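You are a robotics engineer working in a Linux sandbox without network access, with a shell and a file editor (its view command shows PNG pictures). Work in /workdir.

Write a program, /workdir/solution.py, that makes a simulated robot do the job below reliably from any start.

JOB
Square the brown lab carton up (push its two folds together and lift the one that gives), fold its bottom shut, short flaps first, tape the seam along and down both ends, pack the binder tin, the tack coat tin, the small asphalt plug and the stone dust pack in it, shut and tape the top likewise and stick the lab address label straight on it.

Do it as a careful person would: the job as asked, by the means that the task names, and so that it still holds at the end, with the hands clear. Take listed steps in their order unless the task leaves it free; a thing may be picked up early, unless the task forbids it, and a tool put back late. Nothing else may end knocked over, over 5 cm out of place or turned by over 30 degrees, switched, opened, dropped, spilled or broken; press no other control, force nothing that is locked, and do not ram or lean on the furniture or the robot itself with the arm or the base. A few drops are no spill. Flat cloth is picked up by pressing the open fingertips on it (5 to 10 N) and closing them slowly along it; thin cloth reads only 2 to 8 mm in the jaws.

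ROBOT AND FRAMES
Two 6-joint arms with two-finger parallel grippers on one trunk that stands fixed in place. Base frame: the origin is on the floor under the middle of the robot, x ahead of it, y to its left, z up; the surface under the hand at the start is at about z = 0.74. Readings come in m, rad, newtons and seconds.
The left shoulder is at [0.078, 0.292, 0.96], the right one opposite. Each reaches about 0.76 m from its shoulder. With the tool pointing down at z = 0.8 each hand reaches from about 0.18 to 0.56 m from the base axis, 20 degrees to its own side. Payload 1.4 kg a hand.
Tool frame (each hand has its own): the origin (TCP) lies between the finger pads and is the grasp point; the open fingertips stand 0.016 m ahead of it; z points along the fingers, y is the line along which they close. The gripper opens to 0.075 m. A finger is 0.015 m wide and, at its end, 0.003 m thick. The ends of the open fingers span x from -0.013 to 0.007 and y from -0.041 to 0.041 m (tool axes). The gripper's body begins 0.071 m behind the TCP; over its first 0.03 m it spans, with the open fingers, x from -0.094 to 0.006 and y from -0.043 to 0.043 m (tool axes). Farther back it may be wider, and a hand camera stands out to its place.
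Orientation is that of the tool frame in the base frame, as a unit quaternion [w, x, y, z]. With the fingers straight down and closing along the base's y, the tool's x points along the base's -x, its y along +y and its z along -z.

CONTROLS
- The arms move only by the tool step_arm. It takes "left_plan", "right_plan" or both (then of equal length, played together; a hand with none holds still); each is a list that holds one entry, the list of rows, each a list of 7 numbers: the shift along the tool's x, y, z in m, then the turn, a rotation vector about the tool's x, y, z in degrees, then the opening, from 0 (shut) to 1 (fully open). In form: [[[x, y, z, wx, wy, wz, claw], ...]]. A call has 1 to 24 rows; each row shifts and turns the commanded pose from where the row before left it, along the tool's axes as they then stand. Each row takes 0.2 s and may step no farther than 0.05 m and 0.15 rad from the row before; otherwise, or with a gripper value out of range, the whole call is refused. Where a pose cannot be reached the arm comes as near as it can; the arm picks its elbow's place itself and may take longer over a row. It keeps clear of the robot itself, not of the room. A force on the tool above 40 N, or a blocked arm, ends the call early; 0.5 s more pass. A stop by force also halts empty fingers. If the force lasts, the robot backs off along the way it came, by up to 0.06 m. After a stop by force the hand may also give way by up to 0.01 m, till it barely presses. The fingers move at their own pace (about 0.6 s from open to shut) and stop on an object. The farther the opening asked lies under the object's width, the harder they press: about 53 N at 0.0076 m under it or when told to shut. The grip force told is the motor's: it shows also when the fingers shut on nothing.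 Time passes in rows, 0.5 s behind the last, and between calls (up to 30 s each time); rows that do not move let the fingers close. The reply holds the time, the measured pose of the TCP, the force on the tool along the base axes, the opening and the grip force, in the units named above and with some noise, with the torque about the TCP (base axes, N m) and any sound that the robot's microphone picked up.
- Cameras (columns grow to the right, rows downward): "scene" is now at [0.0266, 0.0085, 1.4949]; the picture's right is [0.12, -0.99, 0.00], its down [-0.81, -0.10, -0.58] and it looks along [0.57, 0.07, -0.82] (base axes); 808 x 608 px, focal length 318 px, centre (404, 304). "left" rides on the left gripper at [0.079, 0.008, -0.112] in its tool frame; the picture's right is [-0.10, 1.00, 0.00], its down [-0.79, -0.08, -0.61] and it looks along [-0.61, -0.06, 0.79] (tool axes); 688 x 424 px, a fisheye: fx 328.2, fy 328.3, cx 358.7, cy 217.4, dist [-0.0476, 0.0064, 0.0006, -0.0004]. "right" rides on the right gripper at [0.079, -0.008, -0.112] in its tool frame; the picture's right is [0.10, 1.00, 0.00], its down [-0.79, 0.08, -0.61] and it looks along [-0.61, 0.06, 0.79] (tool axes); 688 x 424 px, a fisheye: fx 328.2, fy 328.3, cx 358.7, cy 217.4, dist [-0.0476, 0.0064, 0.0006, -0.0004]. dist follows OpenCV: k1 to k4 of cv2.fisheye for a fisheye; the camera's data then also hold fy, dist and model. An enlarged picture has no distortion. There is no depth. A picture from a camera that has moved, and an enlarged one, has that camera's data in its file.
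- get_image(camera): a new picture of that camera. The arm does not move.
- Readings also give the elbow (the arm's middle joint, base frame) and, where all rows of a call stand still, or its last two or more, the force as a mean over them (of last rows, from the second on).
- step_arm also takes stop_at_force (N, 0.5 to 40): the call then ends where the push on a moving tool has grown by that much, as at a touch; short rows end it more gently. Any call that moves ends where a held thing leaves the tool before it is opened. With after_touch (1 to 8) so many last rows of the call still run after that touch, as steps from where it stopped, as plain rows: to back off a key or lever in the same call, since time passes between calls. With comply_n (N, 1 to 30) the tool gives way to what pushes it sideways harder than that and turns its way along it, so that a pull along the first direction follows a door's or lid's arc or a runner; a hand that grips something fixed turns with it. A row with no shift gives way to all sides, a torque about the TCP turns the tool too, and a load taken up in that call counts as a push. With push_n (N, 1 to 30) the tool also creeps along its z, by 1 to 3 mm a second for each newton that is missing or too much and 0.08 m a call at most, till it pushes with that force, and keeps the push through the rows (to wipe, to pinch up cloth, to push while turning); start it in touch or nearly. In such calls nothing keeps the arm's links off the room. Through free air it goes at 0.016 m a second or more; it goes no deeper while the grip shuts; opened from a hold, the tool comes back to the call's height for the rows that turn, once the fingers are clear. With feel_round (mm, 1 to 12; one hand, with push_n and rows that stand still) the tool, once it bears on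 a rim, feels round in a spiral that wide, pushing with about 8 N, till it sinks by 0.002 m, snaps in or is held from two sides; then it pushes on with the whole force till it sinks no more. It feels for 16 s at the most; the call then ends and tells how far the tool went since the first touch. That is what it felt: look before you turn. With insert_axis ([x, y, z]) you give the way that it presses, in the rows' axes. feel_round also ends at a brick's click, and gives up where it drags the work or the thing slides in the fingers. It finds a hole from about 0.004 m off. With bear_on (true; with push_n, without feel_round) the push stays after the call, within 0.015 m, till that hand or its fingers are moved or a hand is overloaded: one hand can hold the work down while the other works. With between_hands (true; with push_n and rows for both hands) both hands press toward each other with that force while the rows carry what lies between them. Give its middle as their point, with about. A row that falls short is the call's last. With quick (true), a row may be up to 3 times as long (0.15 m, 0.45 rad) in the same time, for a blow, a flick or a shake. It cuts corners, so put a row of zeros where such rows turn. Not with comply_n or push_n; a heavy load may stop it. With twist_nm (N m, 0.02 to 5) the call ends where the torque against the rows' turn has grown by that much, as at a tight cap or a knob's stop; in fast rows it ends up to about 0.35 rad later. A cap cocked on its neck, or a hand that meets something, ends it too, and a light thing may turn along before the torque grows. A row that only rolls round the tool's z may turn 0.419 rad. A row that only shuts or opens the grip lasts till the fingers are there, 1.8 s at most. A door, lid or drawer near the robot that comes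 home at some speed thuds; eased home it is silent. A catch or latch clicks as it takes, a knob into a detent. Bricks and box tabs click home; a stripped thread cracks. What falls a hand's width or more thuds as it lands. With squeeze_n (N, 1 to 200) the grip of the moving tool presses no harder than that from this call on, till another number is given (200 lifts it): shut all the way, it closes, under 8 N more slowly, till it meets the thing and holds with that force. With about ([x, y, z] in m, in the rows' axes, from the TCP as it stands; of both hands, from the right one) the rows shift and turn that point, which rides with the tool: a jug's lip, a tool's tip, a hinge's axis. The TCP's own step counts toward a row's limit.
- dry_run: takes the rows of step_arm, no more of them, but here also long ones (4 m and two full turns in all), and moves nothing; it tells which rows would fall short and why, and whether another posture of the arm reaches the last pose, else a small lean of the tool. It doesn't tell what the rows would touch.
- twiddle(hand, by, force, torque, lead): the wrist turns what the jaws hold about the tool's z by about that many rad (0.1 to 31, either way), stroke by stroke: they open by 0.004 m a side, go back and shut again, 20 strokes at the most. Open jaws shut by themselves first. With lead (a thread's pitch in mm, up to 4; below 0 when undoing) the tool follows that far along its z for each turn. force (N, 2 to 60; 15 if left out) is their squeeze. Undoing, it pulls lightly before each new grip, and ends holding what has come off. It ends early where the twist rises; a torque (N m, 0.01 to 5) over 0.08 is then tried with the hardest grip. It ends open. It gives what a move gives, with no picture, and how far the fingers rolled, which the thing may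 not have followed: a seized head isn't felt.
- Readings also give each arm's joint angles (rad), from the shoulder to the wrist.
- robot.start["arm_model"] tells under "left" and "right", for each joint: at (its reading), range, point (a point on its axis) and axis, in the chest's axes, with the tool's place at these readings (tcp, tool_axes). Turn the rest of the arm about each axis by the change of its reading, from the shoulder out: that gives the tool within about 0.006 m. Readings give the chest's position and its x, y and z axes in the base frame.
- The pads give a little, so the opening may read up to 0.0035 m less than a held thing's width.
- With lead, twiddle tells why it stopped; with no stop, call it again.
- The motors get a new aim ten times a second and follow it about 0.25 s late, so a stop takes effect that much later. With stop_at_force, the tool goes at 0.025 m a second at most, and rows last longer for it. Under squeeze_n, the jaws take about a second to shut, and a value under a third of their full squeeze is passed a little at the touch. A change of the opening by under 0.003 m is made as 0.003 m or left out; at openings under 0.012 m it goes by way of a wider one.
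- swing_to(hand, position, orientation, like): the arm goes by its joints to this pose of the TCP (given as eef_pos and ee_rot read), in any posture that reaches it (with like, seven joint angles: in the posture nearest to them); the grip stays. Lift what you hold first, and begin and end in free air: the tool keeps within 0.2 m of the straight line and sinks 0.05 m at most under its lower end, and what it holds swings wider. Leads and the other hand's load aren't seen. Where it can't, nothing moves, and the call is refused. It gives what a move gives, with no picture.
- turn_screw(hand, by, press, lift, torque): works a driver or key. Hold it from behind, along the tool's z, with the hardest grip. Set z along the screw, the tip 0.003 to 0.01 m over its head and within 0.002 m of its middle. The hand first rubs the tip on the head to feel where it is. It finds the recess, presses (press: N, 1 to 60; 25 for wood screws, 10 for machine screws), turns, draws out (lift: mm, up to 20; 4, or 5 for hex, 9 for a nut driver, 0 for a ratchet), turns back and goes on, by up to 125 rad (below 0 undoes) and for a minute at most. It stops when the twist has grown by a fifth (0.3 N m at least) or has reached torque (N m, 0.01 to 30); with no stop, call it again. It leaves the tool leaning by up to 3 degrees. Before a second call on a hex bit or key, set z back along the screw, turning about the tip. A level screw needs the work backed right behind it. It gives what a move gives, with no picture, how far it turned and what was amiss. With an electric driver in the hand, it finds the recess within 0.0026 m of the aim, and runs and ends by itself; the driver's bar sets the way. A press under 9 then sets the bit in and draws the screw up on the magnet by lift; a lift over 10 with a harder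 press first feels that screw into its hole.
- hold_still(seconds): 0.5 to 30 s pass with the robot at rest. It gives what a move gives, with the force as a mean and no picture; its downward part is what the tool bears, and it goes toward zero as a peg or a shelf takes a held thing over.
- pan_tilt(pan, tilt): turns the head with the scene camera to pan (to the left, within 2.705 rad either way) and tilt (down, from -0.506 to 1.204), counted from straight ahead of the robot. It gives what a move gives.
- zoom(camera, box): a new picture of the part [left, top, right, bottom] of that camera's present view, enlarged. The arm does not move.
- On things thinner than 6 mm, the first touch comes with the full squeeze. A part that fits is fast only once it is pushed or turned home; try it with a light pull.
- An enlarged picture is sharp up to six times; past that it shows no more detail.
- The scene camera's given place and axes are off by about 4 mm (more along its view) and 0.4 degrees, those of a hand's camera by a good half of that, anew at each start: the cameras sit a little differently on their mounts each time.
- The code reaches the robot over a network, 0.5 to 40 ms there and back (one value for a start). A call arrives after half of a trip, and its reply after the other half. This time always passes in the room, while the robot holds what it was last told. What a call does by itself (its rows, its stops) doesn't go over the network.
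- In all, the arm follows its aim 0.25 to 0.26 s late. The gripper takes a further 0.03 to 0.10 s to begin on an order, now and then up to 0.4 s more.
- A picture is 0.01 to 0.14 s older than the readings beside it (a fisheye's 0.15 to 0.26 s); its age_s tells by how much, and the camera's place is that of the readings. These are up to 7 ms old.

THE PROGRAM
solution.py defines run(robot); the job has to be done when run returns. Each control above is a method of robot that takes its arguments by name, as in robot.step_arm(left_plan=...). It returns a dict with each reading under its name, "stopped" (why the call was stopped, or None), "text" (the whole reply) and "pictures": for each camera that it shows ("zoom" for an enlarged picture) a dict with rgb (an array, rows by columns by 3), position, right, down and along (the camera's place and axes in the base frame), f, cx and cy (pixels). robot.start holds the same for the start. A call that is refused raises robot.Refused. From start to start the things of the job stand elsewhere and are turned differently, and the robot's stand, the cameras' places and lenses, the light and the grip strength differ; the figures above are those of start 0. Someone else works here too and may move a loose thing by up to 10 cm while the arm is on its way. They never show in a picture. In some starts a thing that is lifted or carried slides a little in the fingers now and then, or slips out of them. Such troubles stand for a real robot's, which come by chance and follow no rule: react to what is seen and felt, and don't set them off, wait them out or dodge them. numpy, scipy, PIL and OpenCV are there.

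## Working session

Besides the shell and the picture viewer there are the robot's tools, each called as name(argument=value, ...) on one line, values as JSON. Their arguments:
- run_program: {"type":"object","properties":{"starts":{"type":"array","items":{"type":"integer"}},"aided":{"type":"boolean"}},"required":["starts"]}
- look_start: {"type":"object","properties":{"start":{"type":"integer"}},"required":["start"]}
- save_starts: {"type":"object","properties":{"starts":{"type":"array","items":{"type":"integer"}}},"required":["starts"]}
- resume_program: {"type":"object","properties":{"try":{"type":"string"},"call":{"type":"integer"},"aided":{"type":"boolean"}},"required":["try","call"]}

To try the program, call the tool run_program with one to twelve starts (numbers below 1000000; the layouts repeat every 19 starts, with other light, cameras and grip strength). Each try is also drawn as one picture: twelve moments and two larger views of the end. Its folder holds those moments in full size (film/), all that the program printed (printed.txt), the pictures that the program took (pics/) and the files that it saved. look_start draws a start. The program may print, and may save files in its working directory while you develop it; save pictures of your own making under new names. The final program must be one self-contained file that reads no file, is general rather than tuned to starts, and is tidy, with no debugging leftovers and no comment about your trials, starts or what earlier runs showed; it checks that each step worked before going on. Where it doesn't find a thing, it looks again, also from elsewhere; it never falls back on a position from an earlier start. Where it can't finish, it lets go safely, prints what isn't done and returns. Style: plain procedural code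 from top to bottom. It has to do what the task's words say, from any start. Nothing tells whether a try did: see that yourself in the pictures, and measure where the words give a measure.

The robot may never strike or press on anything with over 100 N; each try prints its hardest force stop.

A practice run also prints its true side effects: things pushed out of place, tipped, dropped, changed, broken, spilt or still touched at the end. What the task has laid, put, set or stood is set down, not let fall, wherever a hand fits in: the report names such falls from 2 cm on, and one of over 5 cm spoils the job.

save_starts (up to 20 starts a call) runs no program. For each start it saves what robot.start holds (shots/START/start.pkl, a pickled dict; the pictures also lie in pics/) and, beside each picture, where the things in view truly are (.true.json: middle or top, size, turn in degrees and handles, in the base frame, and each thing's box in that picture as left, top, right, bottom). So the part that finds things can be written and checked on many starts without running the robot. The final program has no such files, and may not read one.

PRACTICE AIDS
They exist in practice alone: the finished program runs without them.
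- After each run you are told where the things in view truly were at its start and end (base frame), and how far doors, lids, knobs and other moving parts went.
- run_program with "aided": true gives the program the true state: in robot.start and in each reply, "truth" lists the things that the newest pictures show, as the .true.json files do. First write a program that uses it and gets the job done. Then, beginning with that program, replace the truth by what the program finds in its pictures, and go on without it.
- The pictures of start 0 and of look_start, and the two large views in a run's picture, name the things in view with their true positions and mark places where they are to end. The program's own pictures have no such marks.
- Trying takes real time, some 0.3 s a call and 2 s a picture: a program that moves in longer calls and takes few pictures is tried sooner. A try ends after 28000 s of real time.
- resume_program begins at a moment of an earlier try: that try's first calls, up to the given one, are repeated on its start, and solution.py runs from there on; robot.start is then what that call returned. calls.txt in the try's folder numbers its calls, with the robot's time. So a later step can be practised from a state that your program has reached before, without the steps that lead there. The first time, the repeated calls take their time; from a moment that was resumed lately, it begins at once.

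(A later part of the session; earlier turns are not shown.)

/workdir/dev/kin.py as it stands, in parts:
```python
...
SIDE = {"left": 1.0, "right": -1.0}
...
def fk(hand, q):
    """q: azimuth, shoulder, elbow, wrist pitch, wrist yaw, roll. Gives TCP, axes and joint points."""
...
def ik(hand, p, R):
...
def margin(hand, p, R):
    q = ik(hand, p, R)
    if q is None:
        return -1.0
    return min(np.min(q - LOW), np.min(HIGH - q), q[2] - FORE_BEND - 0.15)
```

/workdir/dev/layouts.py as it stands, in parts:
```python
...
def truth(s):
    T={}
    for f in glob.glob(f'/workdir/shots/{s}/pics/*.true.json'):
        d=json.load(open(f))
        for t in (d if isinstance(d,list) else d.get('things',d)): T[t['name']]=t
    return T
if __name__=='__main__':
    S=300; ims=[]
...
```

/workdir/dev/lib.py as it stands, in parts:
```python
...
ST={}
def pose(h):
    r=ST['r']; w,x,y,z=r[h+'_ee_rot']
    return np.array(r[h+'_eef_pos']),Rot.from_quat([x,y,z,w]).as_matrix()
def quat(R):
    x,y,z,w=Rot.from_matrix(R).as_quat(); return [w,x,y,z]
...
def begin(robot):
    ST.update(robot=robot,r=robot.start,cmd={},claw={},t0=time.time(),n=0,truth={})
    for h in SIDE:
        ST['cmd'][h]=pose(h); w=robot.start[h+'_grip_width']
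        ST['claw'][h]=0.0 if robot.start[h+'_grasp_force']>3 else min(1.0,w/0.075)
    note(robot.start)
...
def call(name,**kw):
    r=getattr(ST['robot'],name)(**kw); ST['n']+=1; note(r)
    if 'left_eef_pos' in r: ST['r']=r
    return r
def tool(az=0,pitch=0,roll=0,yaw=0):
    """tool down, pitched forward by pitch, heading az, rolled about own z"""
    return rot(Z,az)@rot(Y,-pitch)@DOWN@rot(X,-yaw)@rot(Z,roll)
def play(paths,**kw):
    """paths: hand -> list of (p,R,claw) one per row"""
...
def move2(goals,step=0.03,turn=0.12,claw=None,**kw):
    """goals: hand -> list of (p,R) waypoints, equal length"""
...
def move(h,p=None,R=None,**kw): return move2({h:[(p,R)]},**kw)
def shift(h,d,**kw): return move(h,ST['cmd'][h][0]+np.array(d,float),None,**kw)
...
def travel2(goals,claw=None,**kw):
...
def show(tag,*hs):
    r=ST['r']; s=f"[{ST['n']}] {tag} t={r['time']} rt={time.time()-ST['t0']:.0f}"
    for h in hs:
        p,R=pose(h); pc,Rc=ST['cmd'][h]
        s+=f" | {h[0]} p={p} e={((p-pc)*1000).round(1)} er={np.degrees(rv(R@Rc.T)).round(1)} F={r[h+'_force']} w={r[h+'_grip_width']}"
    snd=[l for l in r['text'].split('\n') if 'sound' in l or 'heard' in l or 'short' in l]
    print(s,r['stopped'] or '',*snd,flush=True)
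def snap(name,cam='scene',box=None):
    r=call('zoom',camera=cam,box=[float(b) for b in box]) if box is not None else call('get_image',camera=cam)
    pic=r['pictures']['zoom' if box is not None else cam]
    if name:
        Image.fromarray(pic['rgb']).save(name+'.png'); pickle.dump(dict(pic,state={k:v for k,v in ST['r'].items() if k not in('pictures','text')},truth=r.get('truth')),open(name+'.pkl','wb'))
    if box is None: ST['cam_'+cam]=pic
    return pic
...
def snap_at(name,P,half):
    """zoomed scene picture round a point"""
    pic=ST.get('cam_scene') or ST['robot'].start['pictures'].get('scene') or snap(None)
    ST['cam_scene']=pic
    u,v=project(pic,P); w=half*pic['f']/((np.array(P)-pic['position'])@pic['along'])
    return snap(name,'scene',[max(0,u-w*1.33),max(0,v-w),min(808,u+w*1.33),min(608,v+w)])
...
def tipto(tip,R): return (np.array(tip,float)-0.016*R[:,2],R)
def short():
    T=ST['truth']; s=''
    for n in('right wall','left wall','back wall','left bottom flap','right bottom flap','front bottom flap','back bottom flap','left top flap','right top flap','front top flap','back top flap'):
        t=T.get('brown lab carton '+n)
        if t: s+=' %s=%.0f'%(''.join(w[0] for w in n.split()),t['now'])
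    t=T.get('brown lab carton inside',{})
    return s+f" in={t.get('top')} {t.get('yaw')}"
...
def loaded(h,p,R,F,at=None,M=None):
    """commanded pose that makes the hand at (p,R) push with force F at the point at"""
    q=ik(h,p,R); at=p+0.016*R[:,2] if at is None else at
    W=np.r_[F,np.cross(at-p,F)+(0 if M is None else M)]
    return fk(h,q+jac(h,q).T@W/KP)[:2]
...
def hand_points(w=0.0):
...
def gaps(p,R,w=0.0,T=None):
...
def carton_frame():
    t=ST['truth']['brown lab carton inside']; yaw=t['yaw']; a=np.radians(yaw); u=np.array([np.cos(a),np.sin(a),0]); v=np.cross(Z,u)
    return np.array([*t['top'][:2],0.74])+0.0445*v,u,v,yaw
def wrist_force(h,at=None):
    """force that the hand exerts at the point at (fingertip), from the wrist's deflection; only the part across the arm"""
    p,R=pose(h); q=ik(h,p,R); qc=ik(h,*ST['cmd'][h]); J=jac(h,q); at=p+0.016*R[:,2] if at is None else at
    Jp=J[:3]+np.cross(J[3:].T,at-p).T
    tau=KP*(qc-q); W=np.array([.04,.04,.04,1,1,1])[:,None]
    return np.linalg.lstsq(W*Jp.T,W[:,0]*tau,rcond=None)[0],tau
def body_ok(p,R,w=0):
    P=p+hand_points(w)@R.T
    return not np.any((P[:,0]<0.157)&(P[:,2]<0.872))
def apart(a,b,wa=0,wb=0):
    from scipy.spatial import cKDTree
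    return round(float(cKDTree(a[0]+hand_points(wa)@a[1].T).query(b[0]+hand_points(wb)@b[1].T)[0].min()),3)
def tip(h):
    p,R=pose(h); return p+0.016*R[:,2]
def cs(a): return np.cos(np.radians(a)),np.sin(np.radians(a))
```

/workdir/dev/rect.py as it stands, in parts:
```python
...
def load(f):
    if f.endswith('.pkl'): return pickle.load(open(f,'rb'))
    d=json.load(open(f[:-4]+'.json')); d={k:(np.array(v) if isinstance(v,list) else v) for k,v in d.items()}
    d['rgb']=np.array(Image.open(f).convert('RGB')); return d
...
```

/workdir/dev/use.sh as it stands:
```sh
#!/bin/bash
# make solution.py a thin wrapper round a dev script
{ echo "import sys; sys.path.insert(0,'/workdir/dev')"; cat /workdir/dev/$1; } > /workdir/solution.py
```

run_program(starts=[9], aided=true)

```text
start 9: the program crashed; ended at 18 s after 18 calls; force stops 0; side effects: lc carton back is still touched; picture: runs/019_start9/film.png
truly, at the start (base frame, m): binder tin middle [0.692, 0.063, 0.758], turned -178.0 degrees; brown lab carton inside top [0.415, 0.135, 0.828], turned -90.0 degrees; tack coat tin middle [0.658, -0.103, 0.758], turned 163.0 degrees; small asphalt plug middle [0.718, -0.337, 0.759], turned -10.0 degrees; stone dust pack middle [0.635, 0.306, 0.757], turned -151.0 degrees; lab address label middle [0.455, 0.38, 0.815], turned -90.0 degrees; brown lab carton back bottom flap middle [0.366, -0.035, 0.752], turned to 0.0 degrees (shut 90.0, open 0.0); brown lab carton back wall middle [0.46, -0.035, 0.752], turned to 178.0 degrees (shut 90.0, open 0.0); brown lab carton left bottom flap middle [0.37, 0.175, 0.749], turned to 0.0 degrees (shut 90.0, open 0.0); brown lab carton front bottom flap middle [0.366, 0.135, 0.742], turned to 0.0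 degrees (shut 90.0, open 0.0); brown lab carton left wall middle [0.46, 0.175, 0.749], turned to 2.0 degrees (shut 90.0, open 0.0); label feeder middle [0.481, 0.38, 0.777], turned -90.0 degrees; brown lab carton back top flap middle [0.554, -0.035, 0.752], turned to 0.0 degrees (shut 90.0, open 0.0); red tape gun middle [0.466, -0.271, 0.769], turned 10.0 degrees; brown lab carton left top flap middle [0.55, 0.175, 0.749], turned to 0.0 degrees (shut 90.0, open 0.0); brown lab carton front top flap middle [0.554, 0.135, 0.742], turned to 0.0 degrees (shut 90.0, open 0.0)
truly, at the end (base frame, m): binder tin middle [0.692, 0.063, 0.758], turned -178.0 degrees; tack coat tin middle [0.658, -0.103, 0.758], turned 163.0 degrees; small asphalt plug middle [0.718, -0.337, 0.759], turned -10.0 degrees; stone dust pack middle [0.635, 0.306, 0.757], turned -151.0 degrees; lab address label middle [0.455, 0.38, 0.815], turned -90.0 degrees; brown lab carton right wall middle [0.463, -0.075, 0.742], turned to 2.0 degrees (shut 90.0, open 0.0); brown lab carton back bottom flap middle [0.37, -0.031, 0.751], turned to -1.0 degrees (shut 90.0, open 0.0); brown lab carton back wall middle [0.464, -0.035, 0.75], turned to 178.0 degrees (shut 90.0, open 0.0); brown lab carton right bottom flap middle [0.373, -0.071, 0.742], turned to 0.0 degrees (shut 90.0, open 0.0); brown lab carton right top flap middle [0.552, -0.078, 0.742], turned to 0.1 degrees (shut 90.0, open 0.0); red tape gun middle [0.466, -0.271, 0.769], turned 10.0 degrees; brown lab carton back top flap middle [0.558, -0.038, 0.75], turned to 0.0 degrees (shut 90.0, open 0.0); brown lab carton front bottom flap middle [0.376, 0.139, 0.746], turned to -0.0 degrees (shut 90.0, open 0.0); brown lab carton left bottom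 flap middle [0.382, 0.179, 0.754], turned to 0.0 degrees (shut 90.0, open 0.0); brown lab carton left wall middle [0.472, 0.175, 0.754], turned to 2.0 degrees (shut 90.0, open 0.0); brown lab carton left top flap middle [0.562, 0.172, 0.754], turned to 0.0 degrees (shut 90.0, open 0.0)
truly, parts that move: brown lab carton back bottom flap turns from 90 (shut) to 0 (open) degrees: 0 at the start, -3.3 to 0.4 on the way, -1 at the end; brown lab carton back wall turns from 90 (shut) to 0 (open) degrees: 178 at the start, 178 to 178 on the way, 178 at the end; brown lab carton left bottom flap turns from 90 (shut) to 0 (open) degrees: 0 at the start, 0 to 0 on the way, 0 at the end; brown lab carton front bottom flap turns from 90 (shut) to 0 (open) degrees: 0 at the start, 0 to 0 on the way, -0 at the end; brown lab carton left wall turns from 90 (shut) to 0 (open) degrees: 2 at the start, 2 to 2 on the way, 2 at the end; brown lab carton back top flap turns from 90 (shut) to 0 (open) degrees: 0 at the start, 0 to 0 on the way, 0 at the end; brown lab carton left top flap turns from 90 (shut) to 0 (open) degrees: 0 at the start, 0 to 0 on the way, 0 at the end; brown lab carton front top flap turns from 90 (shut) to 0 (open) degrees: 0 at the start, 0 to 0 on the way, -0 at the end
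.762 ] e=[ 6.2  0.3 20.4] er=[-0.2 -1.1 -0.2] F=[7.2, 2.9, 6.9] w=0.0 
[-0.2547  1.2679 -2.4138]
0 [-0.2  2.7 -3.5] [ 0.87  1.49 -0.7  -0.23  0.09  0.07] [-0.0006 -0.0843 -0.0079]  lw=2 bw=178 lbf=0 fbf=-0 bbf=0 ltf=0 ftf=0 btf=0 in=[0.418, 0.132, 0.833] -91.0
5 [-0.4  1.1 -0.8] [ 0.84  0.46 -1.03 -0.03  0.11  0.06] [-0.0004 -0.084  -0.0071]  lw=2 bw=178 lbf=0 fbf=-0 bbf=0 ltf=0 ftf=0 btf=0 in=[0.418, 0.132, 0.833] -91.0
12 [-0.2 -0.2  1.8] [ 0.74 -0.77 -1.02  0.06  0.12  0.08] [-0.0013 -0.0831 -0.0041]  lw=2 bw=178 lbf=0 fbf=-0 bbf=-1 ltf=0 ftf=0 btf=0 in=[0.42, 0.133, 0.833] -91.0
20 [-0.1 -0.1  2.3] [ 0.7  -0.99 -1.19  0.01  0.17  0.1 ] [-0.0031 -0.082   0.0036]  lw=2 bw=178 lbf=0 fbf=-0 bbf=-3 ltf=0 ftf=0 btf=0 in=[0.422, 0.133, 0.833] -92.0
30 [-0.2 -0.   1.9] [ 0.15 -0.68 -0.53  0.03  0.17  0.05] [-0.0008 -0.072   0.0184]  lw=2 bw=178 lbf=0 fbf=-0 bbf=-1 ltf=0 ftf=0 btf=0 in=[0.422, 0.133, 0.833] -92.0
45 [-0.3 -0.5  1.6] [ 0.31 -0.47 -0.88  0.11  0.08  0.05] [-0.0002 -0.0594  0.0342]  lw=2 bw=178 lbf=0 fbf=-0 bbf=-1 ltf=0 ftf=-0 btf=0 in=[0.422, 0.133, 0.833] -92.0
60 [-0.2 -0.8  1.3] [ 0.23 -0.35 -0.93  0.11  0.02  0.04] [-0.0008 -0.0431  0.0467]  lw=2 bw=178 lbf=0 fbf=-0 bbf=-1 ltf=0 ftf=-0 btf=0 in=[0.422, 0.133, 0.833] -92.0
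75 [-0.3 -0.2 -0.6] [ 0.09  0.71 -0.78  0.1  -0.04  0.02] [ 0.0002 -0.0227  0.0603]  lw=2 bw=178 lbf=0 fbf=-0 bbf=-1 ltf=0 ftf=-0 btf=0 in=[0.422, 0.133, 0.833] -92.0
90 [-0.4 -0.  -1.2] [ 0.65  1.19 -1.9   0.14 -0.07  0.09] [-0.0003 -0.0077  0.0621]  lw=2 bw=178 lbf=0 fbf=-0 bbf=-1 ltf=0 ftf=-0 btf=0 in=[0.422, 0.133, 0.833] -92.0
Traceback (most recent call last):
  File "solution.py", line 18, in run
    move('left',*tipto(t,RL),step=0.01)
    ~~~~^^^^^^^^^^^^^^^^^^^^^^^^^^^^^^^
  File "/workdir/dev/lib.py", line 61, in move
    def move(h,p=None,R=None,**kw): return move2({h:[(p,R)]},**kw)
                                           ~~~~~^^^^^^^^^^^^^^^^^^
  File "/workdir/dev/lib.py", line 60, in move2
    return play(paths,**kw)
  File "/workdir/dev/lib.py", line 42, in play
    raise RuntimeError([l for l in r['text'].split('\n') if 'out of reach' in l])
RuntimeError: ['left hand out of reach, approached as far as the arm can: row 1 (row 1: the arm would meet the other arm; short by 0.009 m and 0.0 rad)']
```

```bash
cd /workdir; cat > dev/e7.py <<'E'
from lib import *
def run(robot):
    begin(robot)
    travel2({'left':[([0.3,0.4,1.0],tool(0))],'right':[([0.3,-0.4,1.0],tool(0))]},claw=0)
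    snap(None); c,u,v,yaw=carton_frame(); F=np.array([u,v,Z])
    RL=tool(yaw+90-50,0,0); hold=c+0.06*u-0.03*v+0.014*Z
    K=c+0.22*u-0.0505*v+0.012*Z   # crease of the back bottom flap
    RR=tool(yaw+90,28,90)
    e=K-0.085*v
    print(body_ok(*tipto(e-0.012*v-0.012*Z,RR)),margin('right',*tipto(e-0.012*v+0.08*Z,RR)),margin('left',*tipto(hold,RL)),apart(tipto(hold,RL),tipto(K+0.06*Z,RR)))
    travel2({'left':[tipto(hold+0.05*Z,RL)],'right':[tipto(e-0.015*v+0.15*Z,RR),tipto(e-0.015*v+0.05*Z,RR)]},claw=0)
    move2({'left':[loaded('left',*tipto(hold,RL),-20*Z)],'right':[tipto(e-0.015*v-0.016*Z,RR)]},step=0.015); show('down','left','right')
    for a in(0,5,12,20,30,45,60,75,90):
        d=-v*cs(a)[0]+Z*cs(a)[1]
        t=K+(0.085-(0 if a<25 else 0.01))*d-0.001*v-0.012*Z
        move('right',*loaded('right',*tipto(t,RR),-(4 if a<25 else 0)*d),step=0.01)
        f,tau=wrist_force('right'); snap(None)
        print(a,(F@f).round(1),tau[3:].round(2),F@(tip('right')-K),short()[13:])
    snap_at('a',c+0.085*u,0.25)
    shift('right',-0.06*v+0.02*Z); snap_at('b',c+0.085*u,0.25); print(short())
    call('hold_still',seconds=10); snap(None); print(short())
E
dev/use.sh e7.py
```

```text
(no output)
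```

run_program(starts=[9], aided=true)

```text
start 9: the program crashed; ended at 6 s after 3 calls; force stops 0; side effects: none; picture: runs/020_start9/film.png
truly, at the start (base frame, m): binder tin middle [0.692, 0.063, 0.758], turned -178.0 degrees; brown lab carton inside top [0.415, 0.135, 0.828], turned -90.0 degrees; tack coat tin middle [0.658, -0.103, 0.758], turned 163.0 degrees; small asphalt plug middle [0.718, -0.337, 0.759], turned -10.0 degrees; stone dust pack middle [0.635, 0.306, 0.757], turned -151.0 degrees; lab address label middle [0.455, 0.38, 0.815], turned -90.0 degrees; brown lab carton back bottom flap middle [0.366, -0.035, 0.752], turned to 0.0 degrees (shut 90.0, open 0.0); brown lab carton back wall middle [0.46, -0.035, 0.752], turned to 178.0 degrees (shut 90.0, open 0.0); brown lab carton left bottom flap middle [0.37, 0.175, 0.749], turned to 0.0 degrees (shut 90.0, open 0.0); brown lab carton front bottom flap middle [0.366, 0.135, 0.742], turned to 0.0 degrees (shut 90.0, open 0.0); brown lab carton left wall middle [0.46, 0.175, 0.749], turned to 2.0 degrees (shut 90.0, open 0.0); label feeder middle [0.481, 0.38, 0.777], turned -90.0 degrees; brown lab carton back top flap middle [0.554, -0.035, 0.752], turned to 0.0 degrees (shut 90.0, open 0.0); red tape gun middle [0.466, -0.271, 0.769], turned 10.0 degrees; brown lab carton left top flap middle [0.55, 0.175, 0.749], turned to 0.0 degrees (shut 90.0, open 0.0); brown lab carton front top flap middle [0.554, 0.135, 0.742], turned to 0.0 degrees (shut 90.0, open 0.0)
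truly, at the end (base frame, m): brown lab carton middle [0.46, 0.135, 0.742], turned -90.0 degrees; binder tin middle [0.692, 0.063, 0.758], turned -178.0 degrees; brown lab carton inside top [0.415, 0.135, 0.828], turned -90.0 degrees; tack coat tin middle [0.658, -0.103, 0.758], turned 163.0 degrees; small asphalt plug middle [0.718, -0.337, 0.759], turned -10.0 degrees; stone dust pack middle [0.635, 0.306, 0.757], turned -151.0 degrees; lab address label middle [0.455, 0.38, 0.815], turned -90.0 degrees; brown lab carton front bottom flap middle [0.366, 0.135, 0.742], turned to 0.0 degrees (shut 90.0, open 0.0); brown lab carton left wall middle [0.46, 0.175, 0.749], turned to 2.0 degrees (shut 90.0, open 0.0); brown lab carton left bottom flap middle [0.37, 0.175, 0.749], turned to 0.0 degrees (shut 90.0, open 0.0); brown lab carton back wall middle [0.46, -0.035, 0.752], turned to 178.0 degrees (shut 90.0, open 0.0); brown lab carton back bottom flap middle [0.366, -0.035, 0.752], turned to 0.0 degrees (shut 90.0, open 0.0); brown lab carton front top flap middle [0.554, 0.135, 0.742], turned to 0.0 degrees (shut 90.0, open 0.0); brown lab carton left top flap middle [0.55, 0.175, 0.749], turned to 0.0 degrees (shut 90.0, open 0.0); brown lab carton back top flap middle [0.554, -0.035, 0.752], turned to 0.0 degrees (shut 90.0, open 0.0); red tape gun middle [0.466, -0.271, 0.769], turned 10.0 degrees
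truly, parts that move: brown lab carton back bottom flap turns from 90 (shut) to 0 (open) degrees: 0 at the start, 0 to 0 on the way, 0 at the end; brown lab carton back wall turns from 90 (shut) to 0 (open) degrees: 178 at the start, 178 to 178 on the way, 178 at the end; brown lab carton left bottom flap turns from 90 (shut) to 0 (open) degrees: 0 at the start, 0 to 0 on the way, 0 at the end; brown lab carton front bottom flap turns from 90 (shut) to 0 (open) degrees: 0 at the start, 0 to 0 on the way, 0 at the end; brown lab carton left wall turns from 90 (shut) to 0 (open) degrees: 2 at the start, 2 to 2 on the way, 2 at the end; brown lab carton back top flap turns from 90 (shut) to 0 (open) degrees: 0 at the start, 0 to 0 on the way, 0 at the end; brown lab carton left top flap turns from 90 (shut) to 0 (open) degrees: 0 at the start, 0 to 0 on the way, 0 at the end; brown lab carton front top flap turns from 90 (shut) to 0 (open) degrees: 0 at the start, 0 to 0 on the way, 0 at the end
True -0.24847445978984828 0.5885130535075827 0.044
  !! limit right [ 0.3015 -0.085   0.9161] [ 0.8079 -0.1731  2.3389  0.6237 -0.3462  2.3165]
  !! limit right [ 0.3015 -0.085   0.8161] [ 0.8079  0.097   2.5691  0.1234 -0.3462  2.3165]
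Traceback (most recent call last):
  File "solution.py", line 12, in run
    travel2({'left':[tipto(hold+0.05*Z,RL)],'right':[tipto(e-0.015*v+0.15*Z,RR),tipto(e-0.015*v+0.05*Z,RR)]},claw=0)
    ~~~~~~~^^^^^^^^^^^^^^^^^^^^^^^^^^^^^^^^^^^^^^^^^^^^^^^^^^^^^^^^^^^^^^^^^^^^^^^^^^^^^^^^^^^^^^^^^^^^^^^^^^^^^^^^^
  File "/workdir/dev/lib.py", line 82, in travel2
    return play({h:P+[P[-1]]*(n-len(P)) for h,P in paths.items()})
  File "/workdir/dev/lib.py", line 42, in play
    raise RuntimeError([l for l in r['text'].split('\n') if 'out of reach' in l])
RuntimeError: ['right hand out of reach, approached as far as the arm can: row 14 (row 14: joint 6 at its end (1 is at the shoulder); short by 0.009 m and 0.052 rad)']
```

```bash
cd /workdir; cat > dev/mock.py <<'E'
"""kinematic stand-in for the robot: python mock.py script.py start  (static truth, perfect tracking)"""
import sys,runpy,pickle,os
sys.path.insert(0,'/workdir/dev')
from lib import *
from layouts import truth
class Mock:
    class Refused(Exception): pass
    def __init__(s,n,over=None):
        s.start=pickle.load(open(f'/workdir/shots/{n}/start.pkl','rb')); s.T=truth(n); s.T.update(over or {}); s.start['truth']=list(s.T.values())
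        s.r={k:v for k,v in s.start.items() if k not in('pictures','truth')}; s.n=0; s.warn=set()
        s.P={}
        for h in SIDE:
            w,x,y,z=s.r[h+'_ee_rot']; s.P[h]=(np.array(s.r[h+'_eef_pos']),Rot.from_quat([x,y,z,w]).as_matrix())
    def reply(s,**k):
        s.n+=1
        for h in SIDE: s.r[h+'_eef_pos']=list(s.P[h][0]); s.r[h+'_ee_rot']=quat(s.P[h][1])
        return dict(s.r,text='',stopped=None,**k)
    def say(s,*a):
        if (s.n,a[0],a[1]) not in s.warn: s.warn.add((s.n,a[0],a[1])); print('   MOCK call',s.n+1,*a)
    def step_arm(s,**kw):
        pl={h:kw[h+'_plan'][0] for h in SIDE if h+'_plan' in kw}
        for i in range(len(next(iter(pl.values())))):
            for h,rows in pl.items():
                r=np.array(rows[i]); p,R=s.P[h]; s.P[h]=(p+R@r[:3],R@Rot.from_rotvec(np.radians(r[3:6])).as_matrix()); s.r[h+'_grip_width']=0.075*r[6]
                if margin(h,*s.P[h])<0: s.say(h,'limit',s.P[h][0],ik(h,*s.P[h]))
                if not body_ok(*s.P[h],0.075*r[6]): s.say(h,'body',s.P[h][0])
                g=gaps(*s.P[h],0.075*r[6],s.T)
                for k,x in g.items():
                    if x<0.004: s.say(h,k,x,s.P[h][0])
            d=arms_apart(s.P['left'],s.P['right'],s.r['left_grip_width'],s.r['right_grip_width'])
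            if d<0.02: s.say('both','near',d)
        return s.reply()
    def get_image(s,camera): return s.reply(pictures={camera:s.start['pictures'][camera]},truth=list(s.T.values()))
    def zoom(s,camera,box): return s.reply(pictures={'zoom':s.start['pictures'][camera]},truth=list(s.T.values()))
    def hold_still(s,seconds): return s.reply()
    def pan_tilt(s,pan,tilt): return s.reply()
if __name__=='__main__':
    f=os.path.abspath(sys.argv[1]); os.makedirs('/tmp/mock',exist_ok=True); os.chdir('/tmp/mock')
    over=pickle.load(open(sys.argv[3],'rb'))['truth'] if len(sys.argv)>3 else []
    runpy.run_path(f)['run'](Mock(int(sys.argv[2]),{t['name']:t for t in over}))
E
cat >> dev/lib.py <<'E'
def arm_points(h,p,R,w=0):
    """points and radii that cover hand, wrist and forearm"""
    H=p+hand_points(w)@R.T; q=ik(h,p,R)
    if q is None: return H,np.zeros(len(H))
    s,e,wr,c=fk(h,q)[2]; L=np.vstack([np.linspace(e,wr,8),np.linspace(wr,c,3)])
    return np.vstack([H,L]),np.r_[np.zeros(len(H)),np.full(len(L),0.04)]
def arms_apart(a,b,wa=0,wb=0):
    from scipy.spatial.distance import cdist
    A,ra=arm_points('left',*a,wa); B,rb=arm_points('right',*b,wb)
    return round(float((cdist(A,B)-ra[:,None]-rb).min()),3)
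E
sed -i 's/RR=tool(yaw+90,28,90)/RR=tool(yaw+90,28,-90)/; s/hold=c+0.06\*u-0.03\*v/hold=c+0.04*u-0.0*v/; s/K=c+0.22\*u/K=c+0.24*u/' dev/e7.py; python3 dev/mock.py dev/e7.py 9 | cut -c1-150 | grep -v lw=; dev/use.sh e7.py
```

```text
True 0.7743127054161194 0.5217967897405309 0.048
[4] down t=0.0 rt=0 | l p=[0.439  0.1005 0.7115] e=[0. 0. 0.] er=[ 0. -0.  0.] F=[-0.2, 0.2, -0.5] w=0.0 | r p=[ 0.3015 -0.105   0.7501] e=[ 0. -0.  0
0 [ 0. -0.  0.] [ 0.  0. -0.] [-0.008  -0.0669 -0.0007] lbf=0 fbf=0 bbf=0 ltf=0 ftf=0 btf=0 in=[0.415, 0.135, 0.828] -90.0
5 [ 0.  0. -0.] [-0.  0. -0.] [-0.0075 -0.0676  0.0057] lbf=0 fbf=0 bbf=0 ltf=0 ftf=0 btf=0 in=[0.415, 0.135, 0.828] -90.0
12 [ 0. -0. -0.] [ 0.  0. -0.] [-0.0067 -0.0677  0.0145] lbf=0 fbf=0 bbf=0 ltf=0 ftf=0 btf=0 in=[0.415, 0.135, 0.828] -90.0
20 [ 0. -0. -0.] [ 0.  0. -0.] [-0.0057 -0.0666  0.024 ] lbf=0 fbf=0 bbf=0 ltf=0 ftf=0 btf=0 in=[0.415, 0.135, 0.828] -90.0
30 [ 0.  0. -0.] [ 0. -0. -0.] [ 0.     -0.066   0.0255] lbf=0 fbf=0 bbf=0 ltf=0 ftf=0 btf=0 in=[0.415, 0.135, 0.828] -90.0
45 [-0. -0.  0.] [-0. -0.  0.] [ 0.    -0.054  0.041] lbf=0 fbf=0 bbf=0 ltf=0 ftf=0 btf=0 in=[0.415, 0.135, 0.828] -90.0
60 [ 0. -0.  0.] [ 0.  0. -0.] [ 0.     -0.0385  0.053 ] lbf=0 fbf=0 bbf=0 ltf=0 ftf=0 btf=0 in=[0.415, 0.135, 0.828] -90.0
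75 [-0.  0. -0.] [-0.  0. -0.] [ 0.     -0.0204  0.0604] lbf=0 fbf=0 bbf=0 ltf=0 ftf=0 btf=0 in=[0.415, 0.135, 0.828] -90.0
90 [-0.  0. -0.] [-0.  0. -0.] [ 0.    -0.001  0.063] lbf=0 fbf=0 bbf=0 ltf=0 ftf=0 btf=0 in=[0.415, 0.135, 0.828] -90.0
```

run_program(starts=[9], aided=true)

```text
start 9: the program ran to its end; ended at 30 s after 27 calls; force stops 1, the hardest at 40 N; side effects: lc carton back is still touched; picture: runs/021_start9/film.png
truly, at the start (base frame, m): binder tin middle [0.692, 0.063, 0.758], turned -178.0 degrees; brown lab carton inside top [0.415, 0.135, 0.828], turned -90.0 degrees; tack coat tin middle [0.658, -0.103, 0.758], turned 163.0 degrees; small asphalt plug middle [0.718, -0.337, 0.759], turned -10.0 degrees; stone dust pack middle [0.635, 0.306, 0.757], turned -151.0 degrees; lab address label middle [0.455, 0.38, 0.815], turned -90.0 degrees; brown lab carton back bottom flap middle [0.366, -0.035, 0.752], turned to 0.0 degrees (shut 90.0, open 0.0); brown lab carton back wall middle [0.46, -0.035, 0.752], turned to 178.0 degrees (shut 90.0, open 0.0); brown lab carton left bottom flap middle [0.37, 0.175, 0.749], turned to 0.0 degrees (shut 90.0, open 0.0); brown lab carton front bottom flap middle [0.366, 0.135, 0.742], turned to 0.0 degrees (shut 90.0, open 0.0); brown lab carton left wall middle [0.46, 0.175, 0.749], turned to 2.0 degrees (shut 90.0, open 0.0); label feeder middle [0.481, 0.38, 0.777], turned -90.0 degrees; brown lab carton back top flap middle [0.554, -0.035, 0.752], turned to 0.0 degrees (shut 90.0, open 0.0); red tape gun middle [0.466, -0.271, 0.769], turned 10.0 degrees; brown lab carton left top flap middle [0.55, 0.175, 0.749], turned to 0.0 degrees (shut 90.0, open 0.0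); brown lab carton front top flap middle [0.554, 0.135, 0.742], turned to 0.0 degrees (shut 90.0, open 0.0)
truly, at the end (base frame, m): brown lab carton middle [0.467, 0.141, 0.742], turned -87.0 degrees; binder tin middle [0.692, 0.063, 0.758], turned -178.0 degrees; brown lab carton inside top [0.423, 0.138, 0.828], turned -87.0 degrees; tack coat tin middle [0.658, -0.103, 0.758], turned 163.0 degrees; small asphalt plug middle [0.718, -0.337, 0.759], turned -10.0 degrees; stone dust pack middle [0.635, 0.306, 0.757], turned -151.0 degrees; lab address label middle [0.455, 0.38, 0.815], turned -90.0 degrees; brown lab carton left wall middle [0.465, 0.181, 0.749], turned to 2.0 degrees (shut 90.0, open 0.0); brown lab carton front bottom flap middle [0.373, 0.136, 0.742], turned to 0.0 degrees (shut 90.0, open 0.0); brown lab carton left bottom flap middle [0.375, 0.176, 0.749], turned to 0.0 degrees (shut 90.0, open 0.0); brown lab carton right bottom flap middle [0.39, -0.074, 0.745], turned to -0.0 degrees (shut 90.0, open 0.0); brown lab carton back bottom flap middle [0.384, -0.034, 0.752], turned to -0.6 degrees (shut 90.0, open 0.0); brown lab carton back wall middle [0.477, -0.028, 0.752], turned to 178.0 degrees (shut 90.0, open 0.0); brown lab carton left top flap middle [0.554, 0.187, 0.749], turned to 0.0 degrees (shut 90.0, open 0.0); brown lab carton right wall middle [0.48, -0.069, 0.745], turned to 2.0 degrees (shut 90.0, open 0.0); brown lab carton back top flap middle [0.571, -0.023, 0.752], turned to 0.0 degrees (shut 90.0, open 0.0)
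truly, parts that move: brown lab carton back bottom flap turns from 90 (shut) to 0 (open) degrees: 0 at the start, -0.7 to 0 on the way, -0.6 at the end; brown lab carton back wall turns from 90 (shut) to 0 (open) degrees: 178 at the start, 178 to 178 on the way, 178 at the end; brown lab carton left bottom flap turns from 90 (shut) to 0 (open) degrees: 0 at the start, 0 to 0 on the way, 0 at the end; brown lab carton front bottom flap turns from 90 (shut) to 0 (open) degrees: 0 at the start, 0 to 0 on the way, 0 at the end; brown lab carton left wall turns from 90 (shut) to 0 (open) degrees: 2 at the start, 2 to 2 on the way, 2 at the end; brown lab carton back top flap turns from 90 (shut) to 0 (open) degrees: 0 at the start, 0 to 0 on the way, 0 at the end; brown lab carton left top flap turns from 90 (shut) to 0 (open) degrees: 0 at the start, 0 to 0 on the way, 0 at the end; brown lab carton front top flap turns from 90 (shut) to 0 (open) degrees: 0 at the start, 0 to 0 on the way, 0 at the end
True 0.7743127054161194 0.5217967897405309 0.048
[4] down t=9.1 rt=6 | l p=[0.4489 0.0981 0.7718] e=[0. 0. 0.] er=[0. 0. 0.] F=[3.5, -0.9, 1.0] w=0.0 | r p=[ 0.3048 -0.1021  0.7606] e=[0. 0. 0.] er=[0. 0. 0.] F=[-0.5, -0.9, 0.1] w=0.009 stopped in row 8 (right hand): the force on the tool passed its limit at 40 N (the readings are from after the stop); the commanded pose is now the measured one
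0 [-0.2  0.6  1.6] [-0.2 -0.2  0. ] [-0.0044 -0.0731 -0.0056] lbf=0 fbf=0 bbf=-1 ltf=0 ftf=0 btf=0 in=[0.422, 0.139, 0.828] -87.0
5 [-0.4 -1.4  3.7] [-0.05 -0.15 -0.01] [-0.0048 -0.0733 -0.0019] lbf=0 fbf=0 bbf=-1 ltf=0 ftf=0 btf=0 in=[0.422, 0.139, 0.828] -87.0
12 [-0.4 -0.4  2. ] [-0.11 -0.1  -0.03] [-0.0049 -0.0725  0.0088] lbf=0 fbf=0 bbf=-1 ltf=0 ftf=0 btf=0 in=[0.423, 0.138, 0.828] -87.0
20 [-0.1 -1.1  2.2] [ 0.03 -0.07 -0.02] [-0.0038 -0.0704  0.019 ] lbf=0 fbf=0 bbf=-1 ltf=0 ftf=0 btf=0 in=[0.423, 0.138, 0.828] -87.0
30 [-0.2 -1.1  3. ] [-0.01 -0.12  0.01] [ 0.001  -0.0698  0.0199] lbf=0 fbf=0 bbf=-1 ltf=0 ftf=0 btf=0 in=[0.423, 0.138, 0.828] -87.0
45 [-0.5 -1.1  2.8] [-0.04 -0.07 -0.03] [ 0.0021 -0.0583  0.0342] lbf=0 fbf=0 bbf=-1 ltf=0 ftf=0 btf=0 in=[0.423, 0.138, 0.828] -87.0
60 [-0.6 -1.6  3.4] [-0.01 -0.07 -0.  ] [ 0.002  -0.0405  0.0464] lbf=0 fbf=0 bbf=-1 ltf=0 ftf=0 btf=0 in=[0.423, 0.138, 0.828] -87.0
75 [-0.1 -0.5  1.4] [-0.01 -0.06 -0.01] [ 0.0008 -0.0219  0.0573] lbf=0 fbf=0 bbf=-1 ltf=0 ftf=0 btf=0 in=[0.423, 0.138, 0.828] -87.0
90 [-0.1 -0.3  1.1] [-0.03 -0.05 -0.03] [ 0.     -0.0024  0.0597] lbf=0 fbf=0 bbf=-1 ltf=0 ftf=0 btf=0 in=[0.423, 0.138, 0.828] -87.0
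 lw=2 bw=178 lbf=0 fbf=0 bbf=-1 ltf=0 ftf=0 btf=0 in=[0.423, 0.138, 0.828] -87.0
 lw=2 bw=178 lbf=0 fbf=0 bbf=-1 ltf=0 ftf=0 btf=0 in=[0.423, 0.138, 0.828] -87.0
```

```bash
cd /workdir; cat runs/021_start9/calls.txt | head -8; ls runs/021_start9 runs/021_start9/film
```

```text
1 2.8 s step_arm
2 2.8 s get_image
3 6.8 s step_arm
4 9.1 s step_arm
5 10.2 s step_arm
6 10.2 s get_image
7 11.0 s step_arm
8 11.1 s get_image
runs/021_start9:
a.pkl
a.png
b.pkl
b.png
calls.txt
film
film.png
pics
printed.txt
solution.py

runs/021_start9/film:
00_0s.png
01_3s.png
02_10s.png
03_11s.png
04_12s.png
05_13s.png
06_15s.png
07_16s.png
08_17s.png
09_18s.png
10_30s.png
11_30s.png
```

View /workdir/runs/021_start9/film.png

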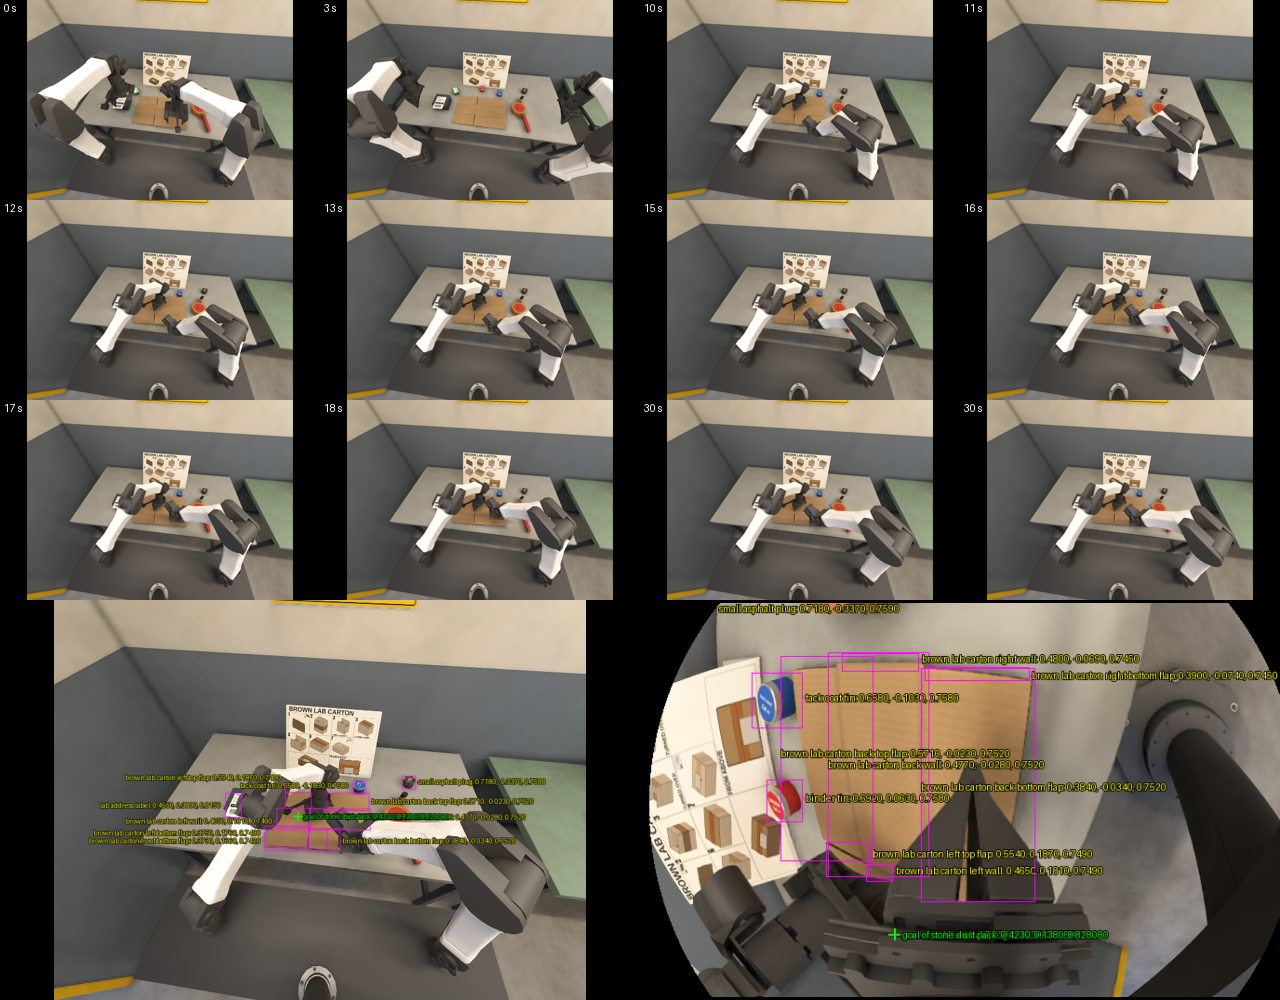

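```bash
cd /workdir; python3 - <<'E'
s=open('dev/e7.py').read()
s=s.replace("""    move2({'left':[loaded('left',*tipto(hold,RL),-20*Z)],'right':[tipto(e-0.015*v-0.016*Z,RR)]},step=0.015); show('down','left','right')""",
"""    move2({'left':[tipto(hold+0.01*Z,RL)],'right':[tipto(e-0.015*v+0.005*Z,RR)]},step=0.015)
    move2({'left':[loaded('left',*tipto(hold,RL),-16*Z)],'right':[tipto(e-0.015*v-0.013*Z,RR)]},step=0.005); show('down','left','right')
    if ST['r']['stopped']: return""")
s=s.replace("hold=c+0.04*u-0.0*v","hold=c+0.06*u-0.0*v")
open('dev/e7.py','w').write(s)
E
python3 dev/mock.py dev/e7.py 9 | grep MOCK; dev/use.sh e7.py
```

```text
(no output)
```

run_program(starts=[9], aided=true)

```text
start 9: the program ran to its end; ended at 32 s after 28 calls; force stops 0; side effects: lc carton back is still touched; picture: runs/022_start9/film.png
truly, at the start (base frame, m): binder tin middle [0.692, 0.063, 0.758], turned -178.0 degrees; brown lab carton inside top [0.415, 0.135, 0.828], turned -90.0 degrees; tack coat tin middle [0.658, -0.103, 0.758], turned 163.0 degrees; small asphalt plug middle [0.718, -0.337, 0.759], turned -10.0 degrees; stone dust pack middle [0.635, 0.306, 0.757], turned -151.0 degrees; lab address label middle [0.455, 0.38, 0.815], turned -90.0 degrees; brown lab carton back bottom flap middle [0.366, -0.035, 0.752], turned to 0.0 degrees (shut 90.0, open 0.0); brown lab carton back wall middle [0.46, -0.035, 0.752], turned to 178.0 degrees (shut 90.0, open 0.0); brown lab carton left bottom flap middle [0.37, 0.175, 0.749], turned to 0.0 degrees (shut 90.0, open 0.0); brown lab carton front bottom flap middle [0.366, 0.135, 0.742], turned to 0.0 degrees (shut 90.0, open 0.0); brown lab carton left wall middle [0.46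, 0.175, 0.749], turned to 2.0 degrees (shut 90.0, open 0.0); label feeder middle [0.481, 0.38, 0.777], turned -90.0 degrees; brown lab carton back top flap middle [0.554, -0.035, 0.752], turned to 0.0 degrees (shut 90.0, open 0.0); red tape gun middle [0.466, -0.271, 0.769], turned 10.0 degrees; brown lab carton left top flap middle [0.55, 0.175, 0.749], turned to 0.0 degrees (shut 90.0, open 0.0); brown lab carton front top flap middle [0.554, 0.135, 0.742], turned to 0.0 degrees (shut 90.0, open 0.0)
truly, at the end (base frame, m): brown lab carton middle [0.462, 0.134, 0.742], turned -88.0 degrees; binder tin middle [0.692, 0.063, 0.758], turned -178.0 degrees; brown lab carton inside top [0.418, 0.133, 0.828], turned -88.0 degrees; tack coat tin middle [0.658, -0.103, 0.758], turned 163.0 degrees; small asphalt plug middle [0.718, -0.337, 0.759], turned -10.0 degrees; stone dust pack middle [0.635, 0.306, 0.757], turned -151.0 degrees; lab address label middle [0.455, 0.38, 0.815], turned -90.0 degrees; brown lab carton left wall middle [0.461, 0.174, 0.749], turned to 2.0 degrees (shut 90.0, open 0.0); brown lab carton front bottom flap middle [0.369, 0.131, 0.742], turned to 0.0 degrees (shut 90.0, open 0.0); brown lab carton right bottom flap middle [0.379, -0.079, 0.745], turned to -0.0 degrees (shut 90.0, open 0.0); brown lab carton back wall middle [0.468, -0.036, 0.751], turned to 178.0 degrees (shut 90.0, open 0.0); brown lab carton front top flap middle [0.556, 0.137, 0.742], turned to 0.1 degrees (shut 90.0, open 0.0); brown lab carton back bottom flap middle [0.374, -0.039, 0.751], turned to 0.4 degrees (shut 90.0, open 0.0); brown lab carton left bottom flap middle [0.371, 0.171, 0.749], turned to 0.0 degrees (shut 90.0, open 0.0); brown lab carton left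 top flap middle [0.551, 0.177, 0.749], turned to 0.0 degrees (shut 90.0, open 0.0); brown lab carton back top flap middle [0.562, -0.033, 0.751], turned to 0.0 degrees (shut 90.0, open 0.0)
truly, parts that move: brown lab carton back bottom flap turns from 90 (shut) to 0 (open) degrees: 0 at the start, -9.6 to 0.4 on the way, 0.4 at the end; brown lab carton back wall turns from 90 (shut) to 0 (open) degrees: 178 at the start, 178 to 178 on the way, 178 at the end; brown lab carton left bottom flap turns from 90 (shut) to 0 (open) degrees: 0 at the start, 0 to 0 on the way, 0 at the end; brown lab carton front bottom flap turns from 90 (shut) to 0 (open) degrees: 0 at the start, 0 to 0 on the way, 0 at the end; brown lab carton left wall turns from 90 (shut) to 0 (open) degrees: 2 at the start, 2 to 2 on the way, 2 at the end; brown lab carton back top flap turns from 90 (shut) to 0 (open) degrees: 0 at the start, 0 to 0 on the way, 0 at the end; brown lab carton left top flap turns from 90 (shut) to 0 (open) degrees: 0 at the start, 0 to 0 on the way, 0 at the end; brown lab carton front top flap turns from 90 (shut) to 0 (open) degrees: 0 at the start, 0 to 0.1 on the way, 0.1 at the end
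True 0.7743127054161194 0.4714665359594996 0.037
[5] down t=11.1 rt=14 | l p=[0.4557 0.0749 0.7679] e=[11.7 -5.1 46.8] er=[-0.6 -2.9 -0.1] F=[2.0, -1.8, 16.9] w=0.0 | r p=[ 0.3009 -0.1036  0.7573] e=[-0.6  1.4  4.2] er=[ 0.  -0.3 -0.1] F=[-1.4, -0.9, 6.3] w=0.0 
0 [ 0.4  6.9 -5.8] [-0.63 -0.24 -0.23] [ 0.0006 -0.0879 -0.0078] lbf=0 fbf=0 bbf=0 ltf=0 ftf=0 btf=0 in=[0.416, 0.135, 0.828] -90.0
5 [-0.2  3.2  0.3] [-0.48 -0.33 -0.2 ] [ 0.0006 -0.0873 -0.0072] lbf=0 fbf=0 bbf=0 ltf=0 ftf=0 btf=0 in=[0.416, 0.134, 0.828] -89.0
12 [-0.   1.6  2.7] [-0.33 -0.41 -0.17] [ 0.0005 -0.0869 -0.0001] lbf=0 fbf=0 bbf=-4 ltf=0 ftf=0 btf=0 in=[0.416, 0.134, 0.828] -89.0
20 [0.2 0.9 3.9] [-0.23 -0.45 -0.17] [ 0.0007 -0.0858  0.0082] lbf=0 fbf=0 bbf=-10 ltf=0 ftf=0 btf=0 in=[0.416, 0.134, 0.828] -89.0
30 [0.6 1.3 4.3] [-0.22 -0.57 -0.16] [ 0.0021 -0.0849  0.0103] lbf=0 fbf=0 bbf=-10 ltf=0 ftf=0 btf=0 in=[0.416, 0.134, 0.828] -89.0
45 [-0.1  0.2  3.3] [-0.17 -0.28 -0.08] [ 0.0031 -0.065   0.0304] lbf=0 fbf=0 bbf=0 ltf=0 ftf=0 btf=0 in=[0.418, 0.133, 0.828] -88.0
60 [ 0.2 -0.3  1.1] [ 0.02 -0.09 -0.04] [-0.0011 -0.0415  0.0492] lbf=0 fbf=0 bbf=0 ltf=0 ftf=0 btf=0 in=[0.418, 0.133, 0.828] -88.0
75 [ 0.3  0.3 -1.2] [ 0.07  0.03 -0.03] [-0.0008 -0.0211  0.0617] lbf=0 fbf=0 bbf=0 ltf=0 ftf=0 btf=0 in=[0.418, 0.133, 0.828] -88.0
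90 [ 0.2  0.3 -1.1] [ 0.05  0.04 -0.02] [-0.     -0.0013  0.0647] lbf=0 fbf=0 bbf=0 ltf=0 ftf=0 btf=0 in=[0.418, 0.133, 0.828] -88.0
 lw=2 bw=178 lbf=0 fbf=0 bbf=0 ltf=0 ftf=0 btf=0 in=[0.418, 0.133, 0.828] -88.0
 lw=2 bw=178 lbf=0 fbf=0 bbf=0 ltf=0 ftf=0 btf=0 in=[0.418, 0.133, 0.828] -88.0
```

```bash
cd /workdir
cat > dev/e8.py <<'E'
from lib import *
def run(robot):
    begin(robot)
    travel2({'left':[([0.3,0.4,1.0],tool(0))],'right':[([0.3,-0.4,1.0],tool(0))]},claw=0)
    snap(None); c,u,v,yaw=carton_frame(); F=np.array([u,v,Z])
    RR=tool(yaw+90+50,0,0); hold=c+0.13*u+0.03*v+0.014*Z
    e=c+0.025*u-0.1355*v
    RL=tool(yaw+90,42,90)
    low=lambda P,w=0: tipto(P+(0.003+w/2)*RL[:,1]*np.sign(RL[2,1]),RL)   # lower finger's outer edge at P
    travel2({'right':[tipto(hold+0.04*Z,RR)],'left':[low(e-0.015*v+0.15*Z),low(e-0.015*v+0.03*Z)]},claw=0)
    move2({'right':[tipto(hold+0.01*Z,RR)],'left':[low(e-0.015*v+0.012*Z)]},step=0.015)
    move2({'right':[loaded('right',*tipto(hold,RR),-14*Z)],'left':[low(e-0.015*v-0.008*Z)]},step=0.005); show('down','left','right')
    if ST['r']['stopped']: return
    z0=pose('left')[0][2]; print(F@(tip('left')-e))
    for k in range(5):
        shift('left',(z0+0.0055-pose('left')[0][2])*Z); print('rise',pose('left')[0][2]-z0)
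        if abs(z0+0.0055-pose('left')[0][2])<0.001: break
    for d in(0.01,0.01,0.01):
        shift('left',d*v,step=0.005); f,tau=wrist_force('left'); snap(None)
        print((F@f).round(1),tau[3:].round(2),F@(tip('left')-e),short())
    snap('a','left')
    shift('left',-0.012*Z,step=0.005); print(F@(tip('left')-e))
    shift('right',0.09*Z); snap(None); print(short())
    p,R=ST['cmd']['left']; y=RL[:,1]*np.sign(RL[2,1])
    for w in(0.015,0.03,0.045,0.06,0.075):
        play({'left':[(p+y*(w-0.015+0.005*i)/2,R,(w-0.015+0.005*i)/0.075) for i in(1,2,3)]}); snap(None); f,tau=wrist_force('left')
        print(w,ST['r']['left_grip_width'],ST['r']['left_grasp_force'],(F@f).round(1),F@(tip('left')-e),short())
    snap_at('b',c+0.085*u,0.25); snap('c','left')
E
python3 dev/mock.py dev/e8.py 9 | grep -E "MOCK|Error|limit"; dev/use.sh e8.py
```

```text
Traceback (most recent call last):
  File "/workdir/dev/mock.py", line 40, in <module>
    runpy.run_path(f)['run'](Mock(int(sys.argv[2]),{t['name']:t for t in over}))
    ~~~~~~~~~~~~~~~~~~~~~~~~^^^^^^^^^^^^^^^^^^^^^^^^^^^^^^^^^^^^^^^^^^^^^^^^^^^^
  File "/workdir/dev/e8.py", line 10, in run
    travel2({'right':[tipto(hold+0.04*Z,RR)],'left':[low(e-0.015*v+0.15*Z),low(e-0.015*v+0.03*Z)]},claw=0)
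    ~~~~~~~^^^^^^^^^^^^^^^^^^^^^^^^^^^^^^^^^^^^^^^^^^^^^^^^^^^^^^^^^^^^^^^^^^^^^^^^^^^^^^^^^^^^^^^^^^^^^^^
  File "/workdir/dev/lib.py", line 78, in travel2
    b=(np.array(p,float),R); P+=jpath(h,cur,b,**kw); cur=b
                                ~~~~~^^^^^^^^^^^^^^
  File "/workdir/dev/lib.py", line 66, in jpath
    assert qb is not None, ('unreachable',h,b[0])
           ^^^^^^^^^^^^^^
AssertionError: ('unreachable', 'right', array([0.4895, 0.005 , 0.81  ]))
```

```bash
cd /workdir; sed -i 's/RR=tool(yaw+90+50,0,0); hold=c+0.13\*u+0.03\*v/RR=tool(yaw+90+45,18,0); hold=c+0.135*u+0.04*v/' dev/e8.py; python3 dev/mock.py dev/e8.py 9 | grep -E "MOCK|Error|limit"; dev/use.sh e8.py
```

```text
   MOCK call 5 left body [0.3005 0.11   0.7506]
   MOCK call 6 left body [0.3005 0.11   0.7514]
   MOCK call 7 left body [0.3055 0.11   0.7514]
   MOCK call 9 left body [0.3155 0.11   0.7514]
```

```bash
cd /workdir; sed -i 's/tool(yaw+90,42,90)/tool(yaw+90,38,90)/' dev/e8.py; python3 dev/mock.py dev/e8.py 9 | grep -E "MOCK|Error|limit"; dev/use.sh e8.py
```

```text
(no output)
```

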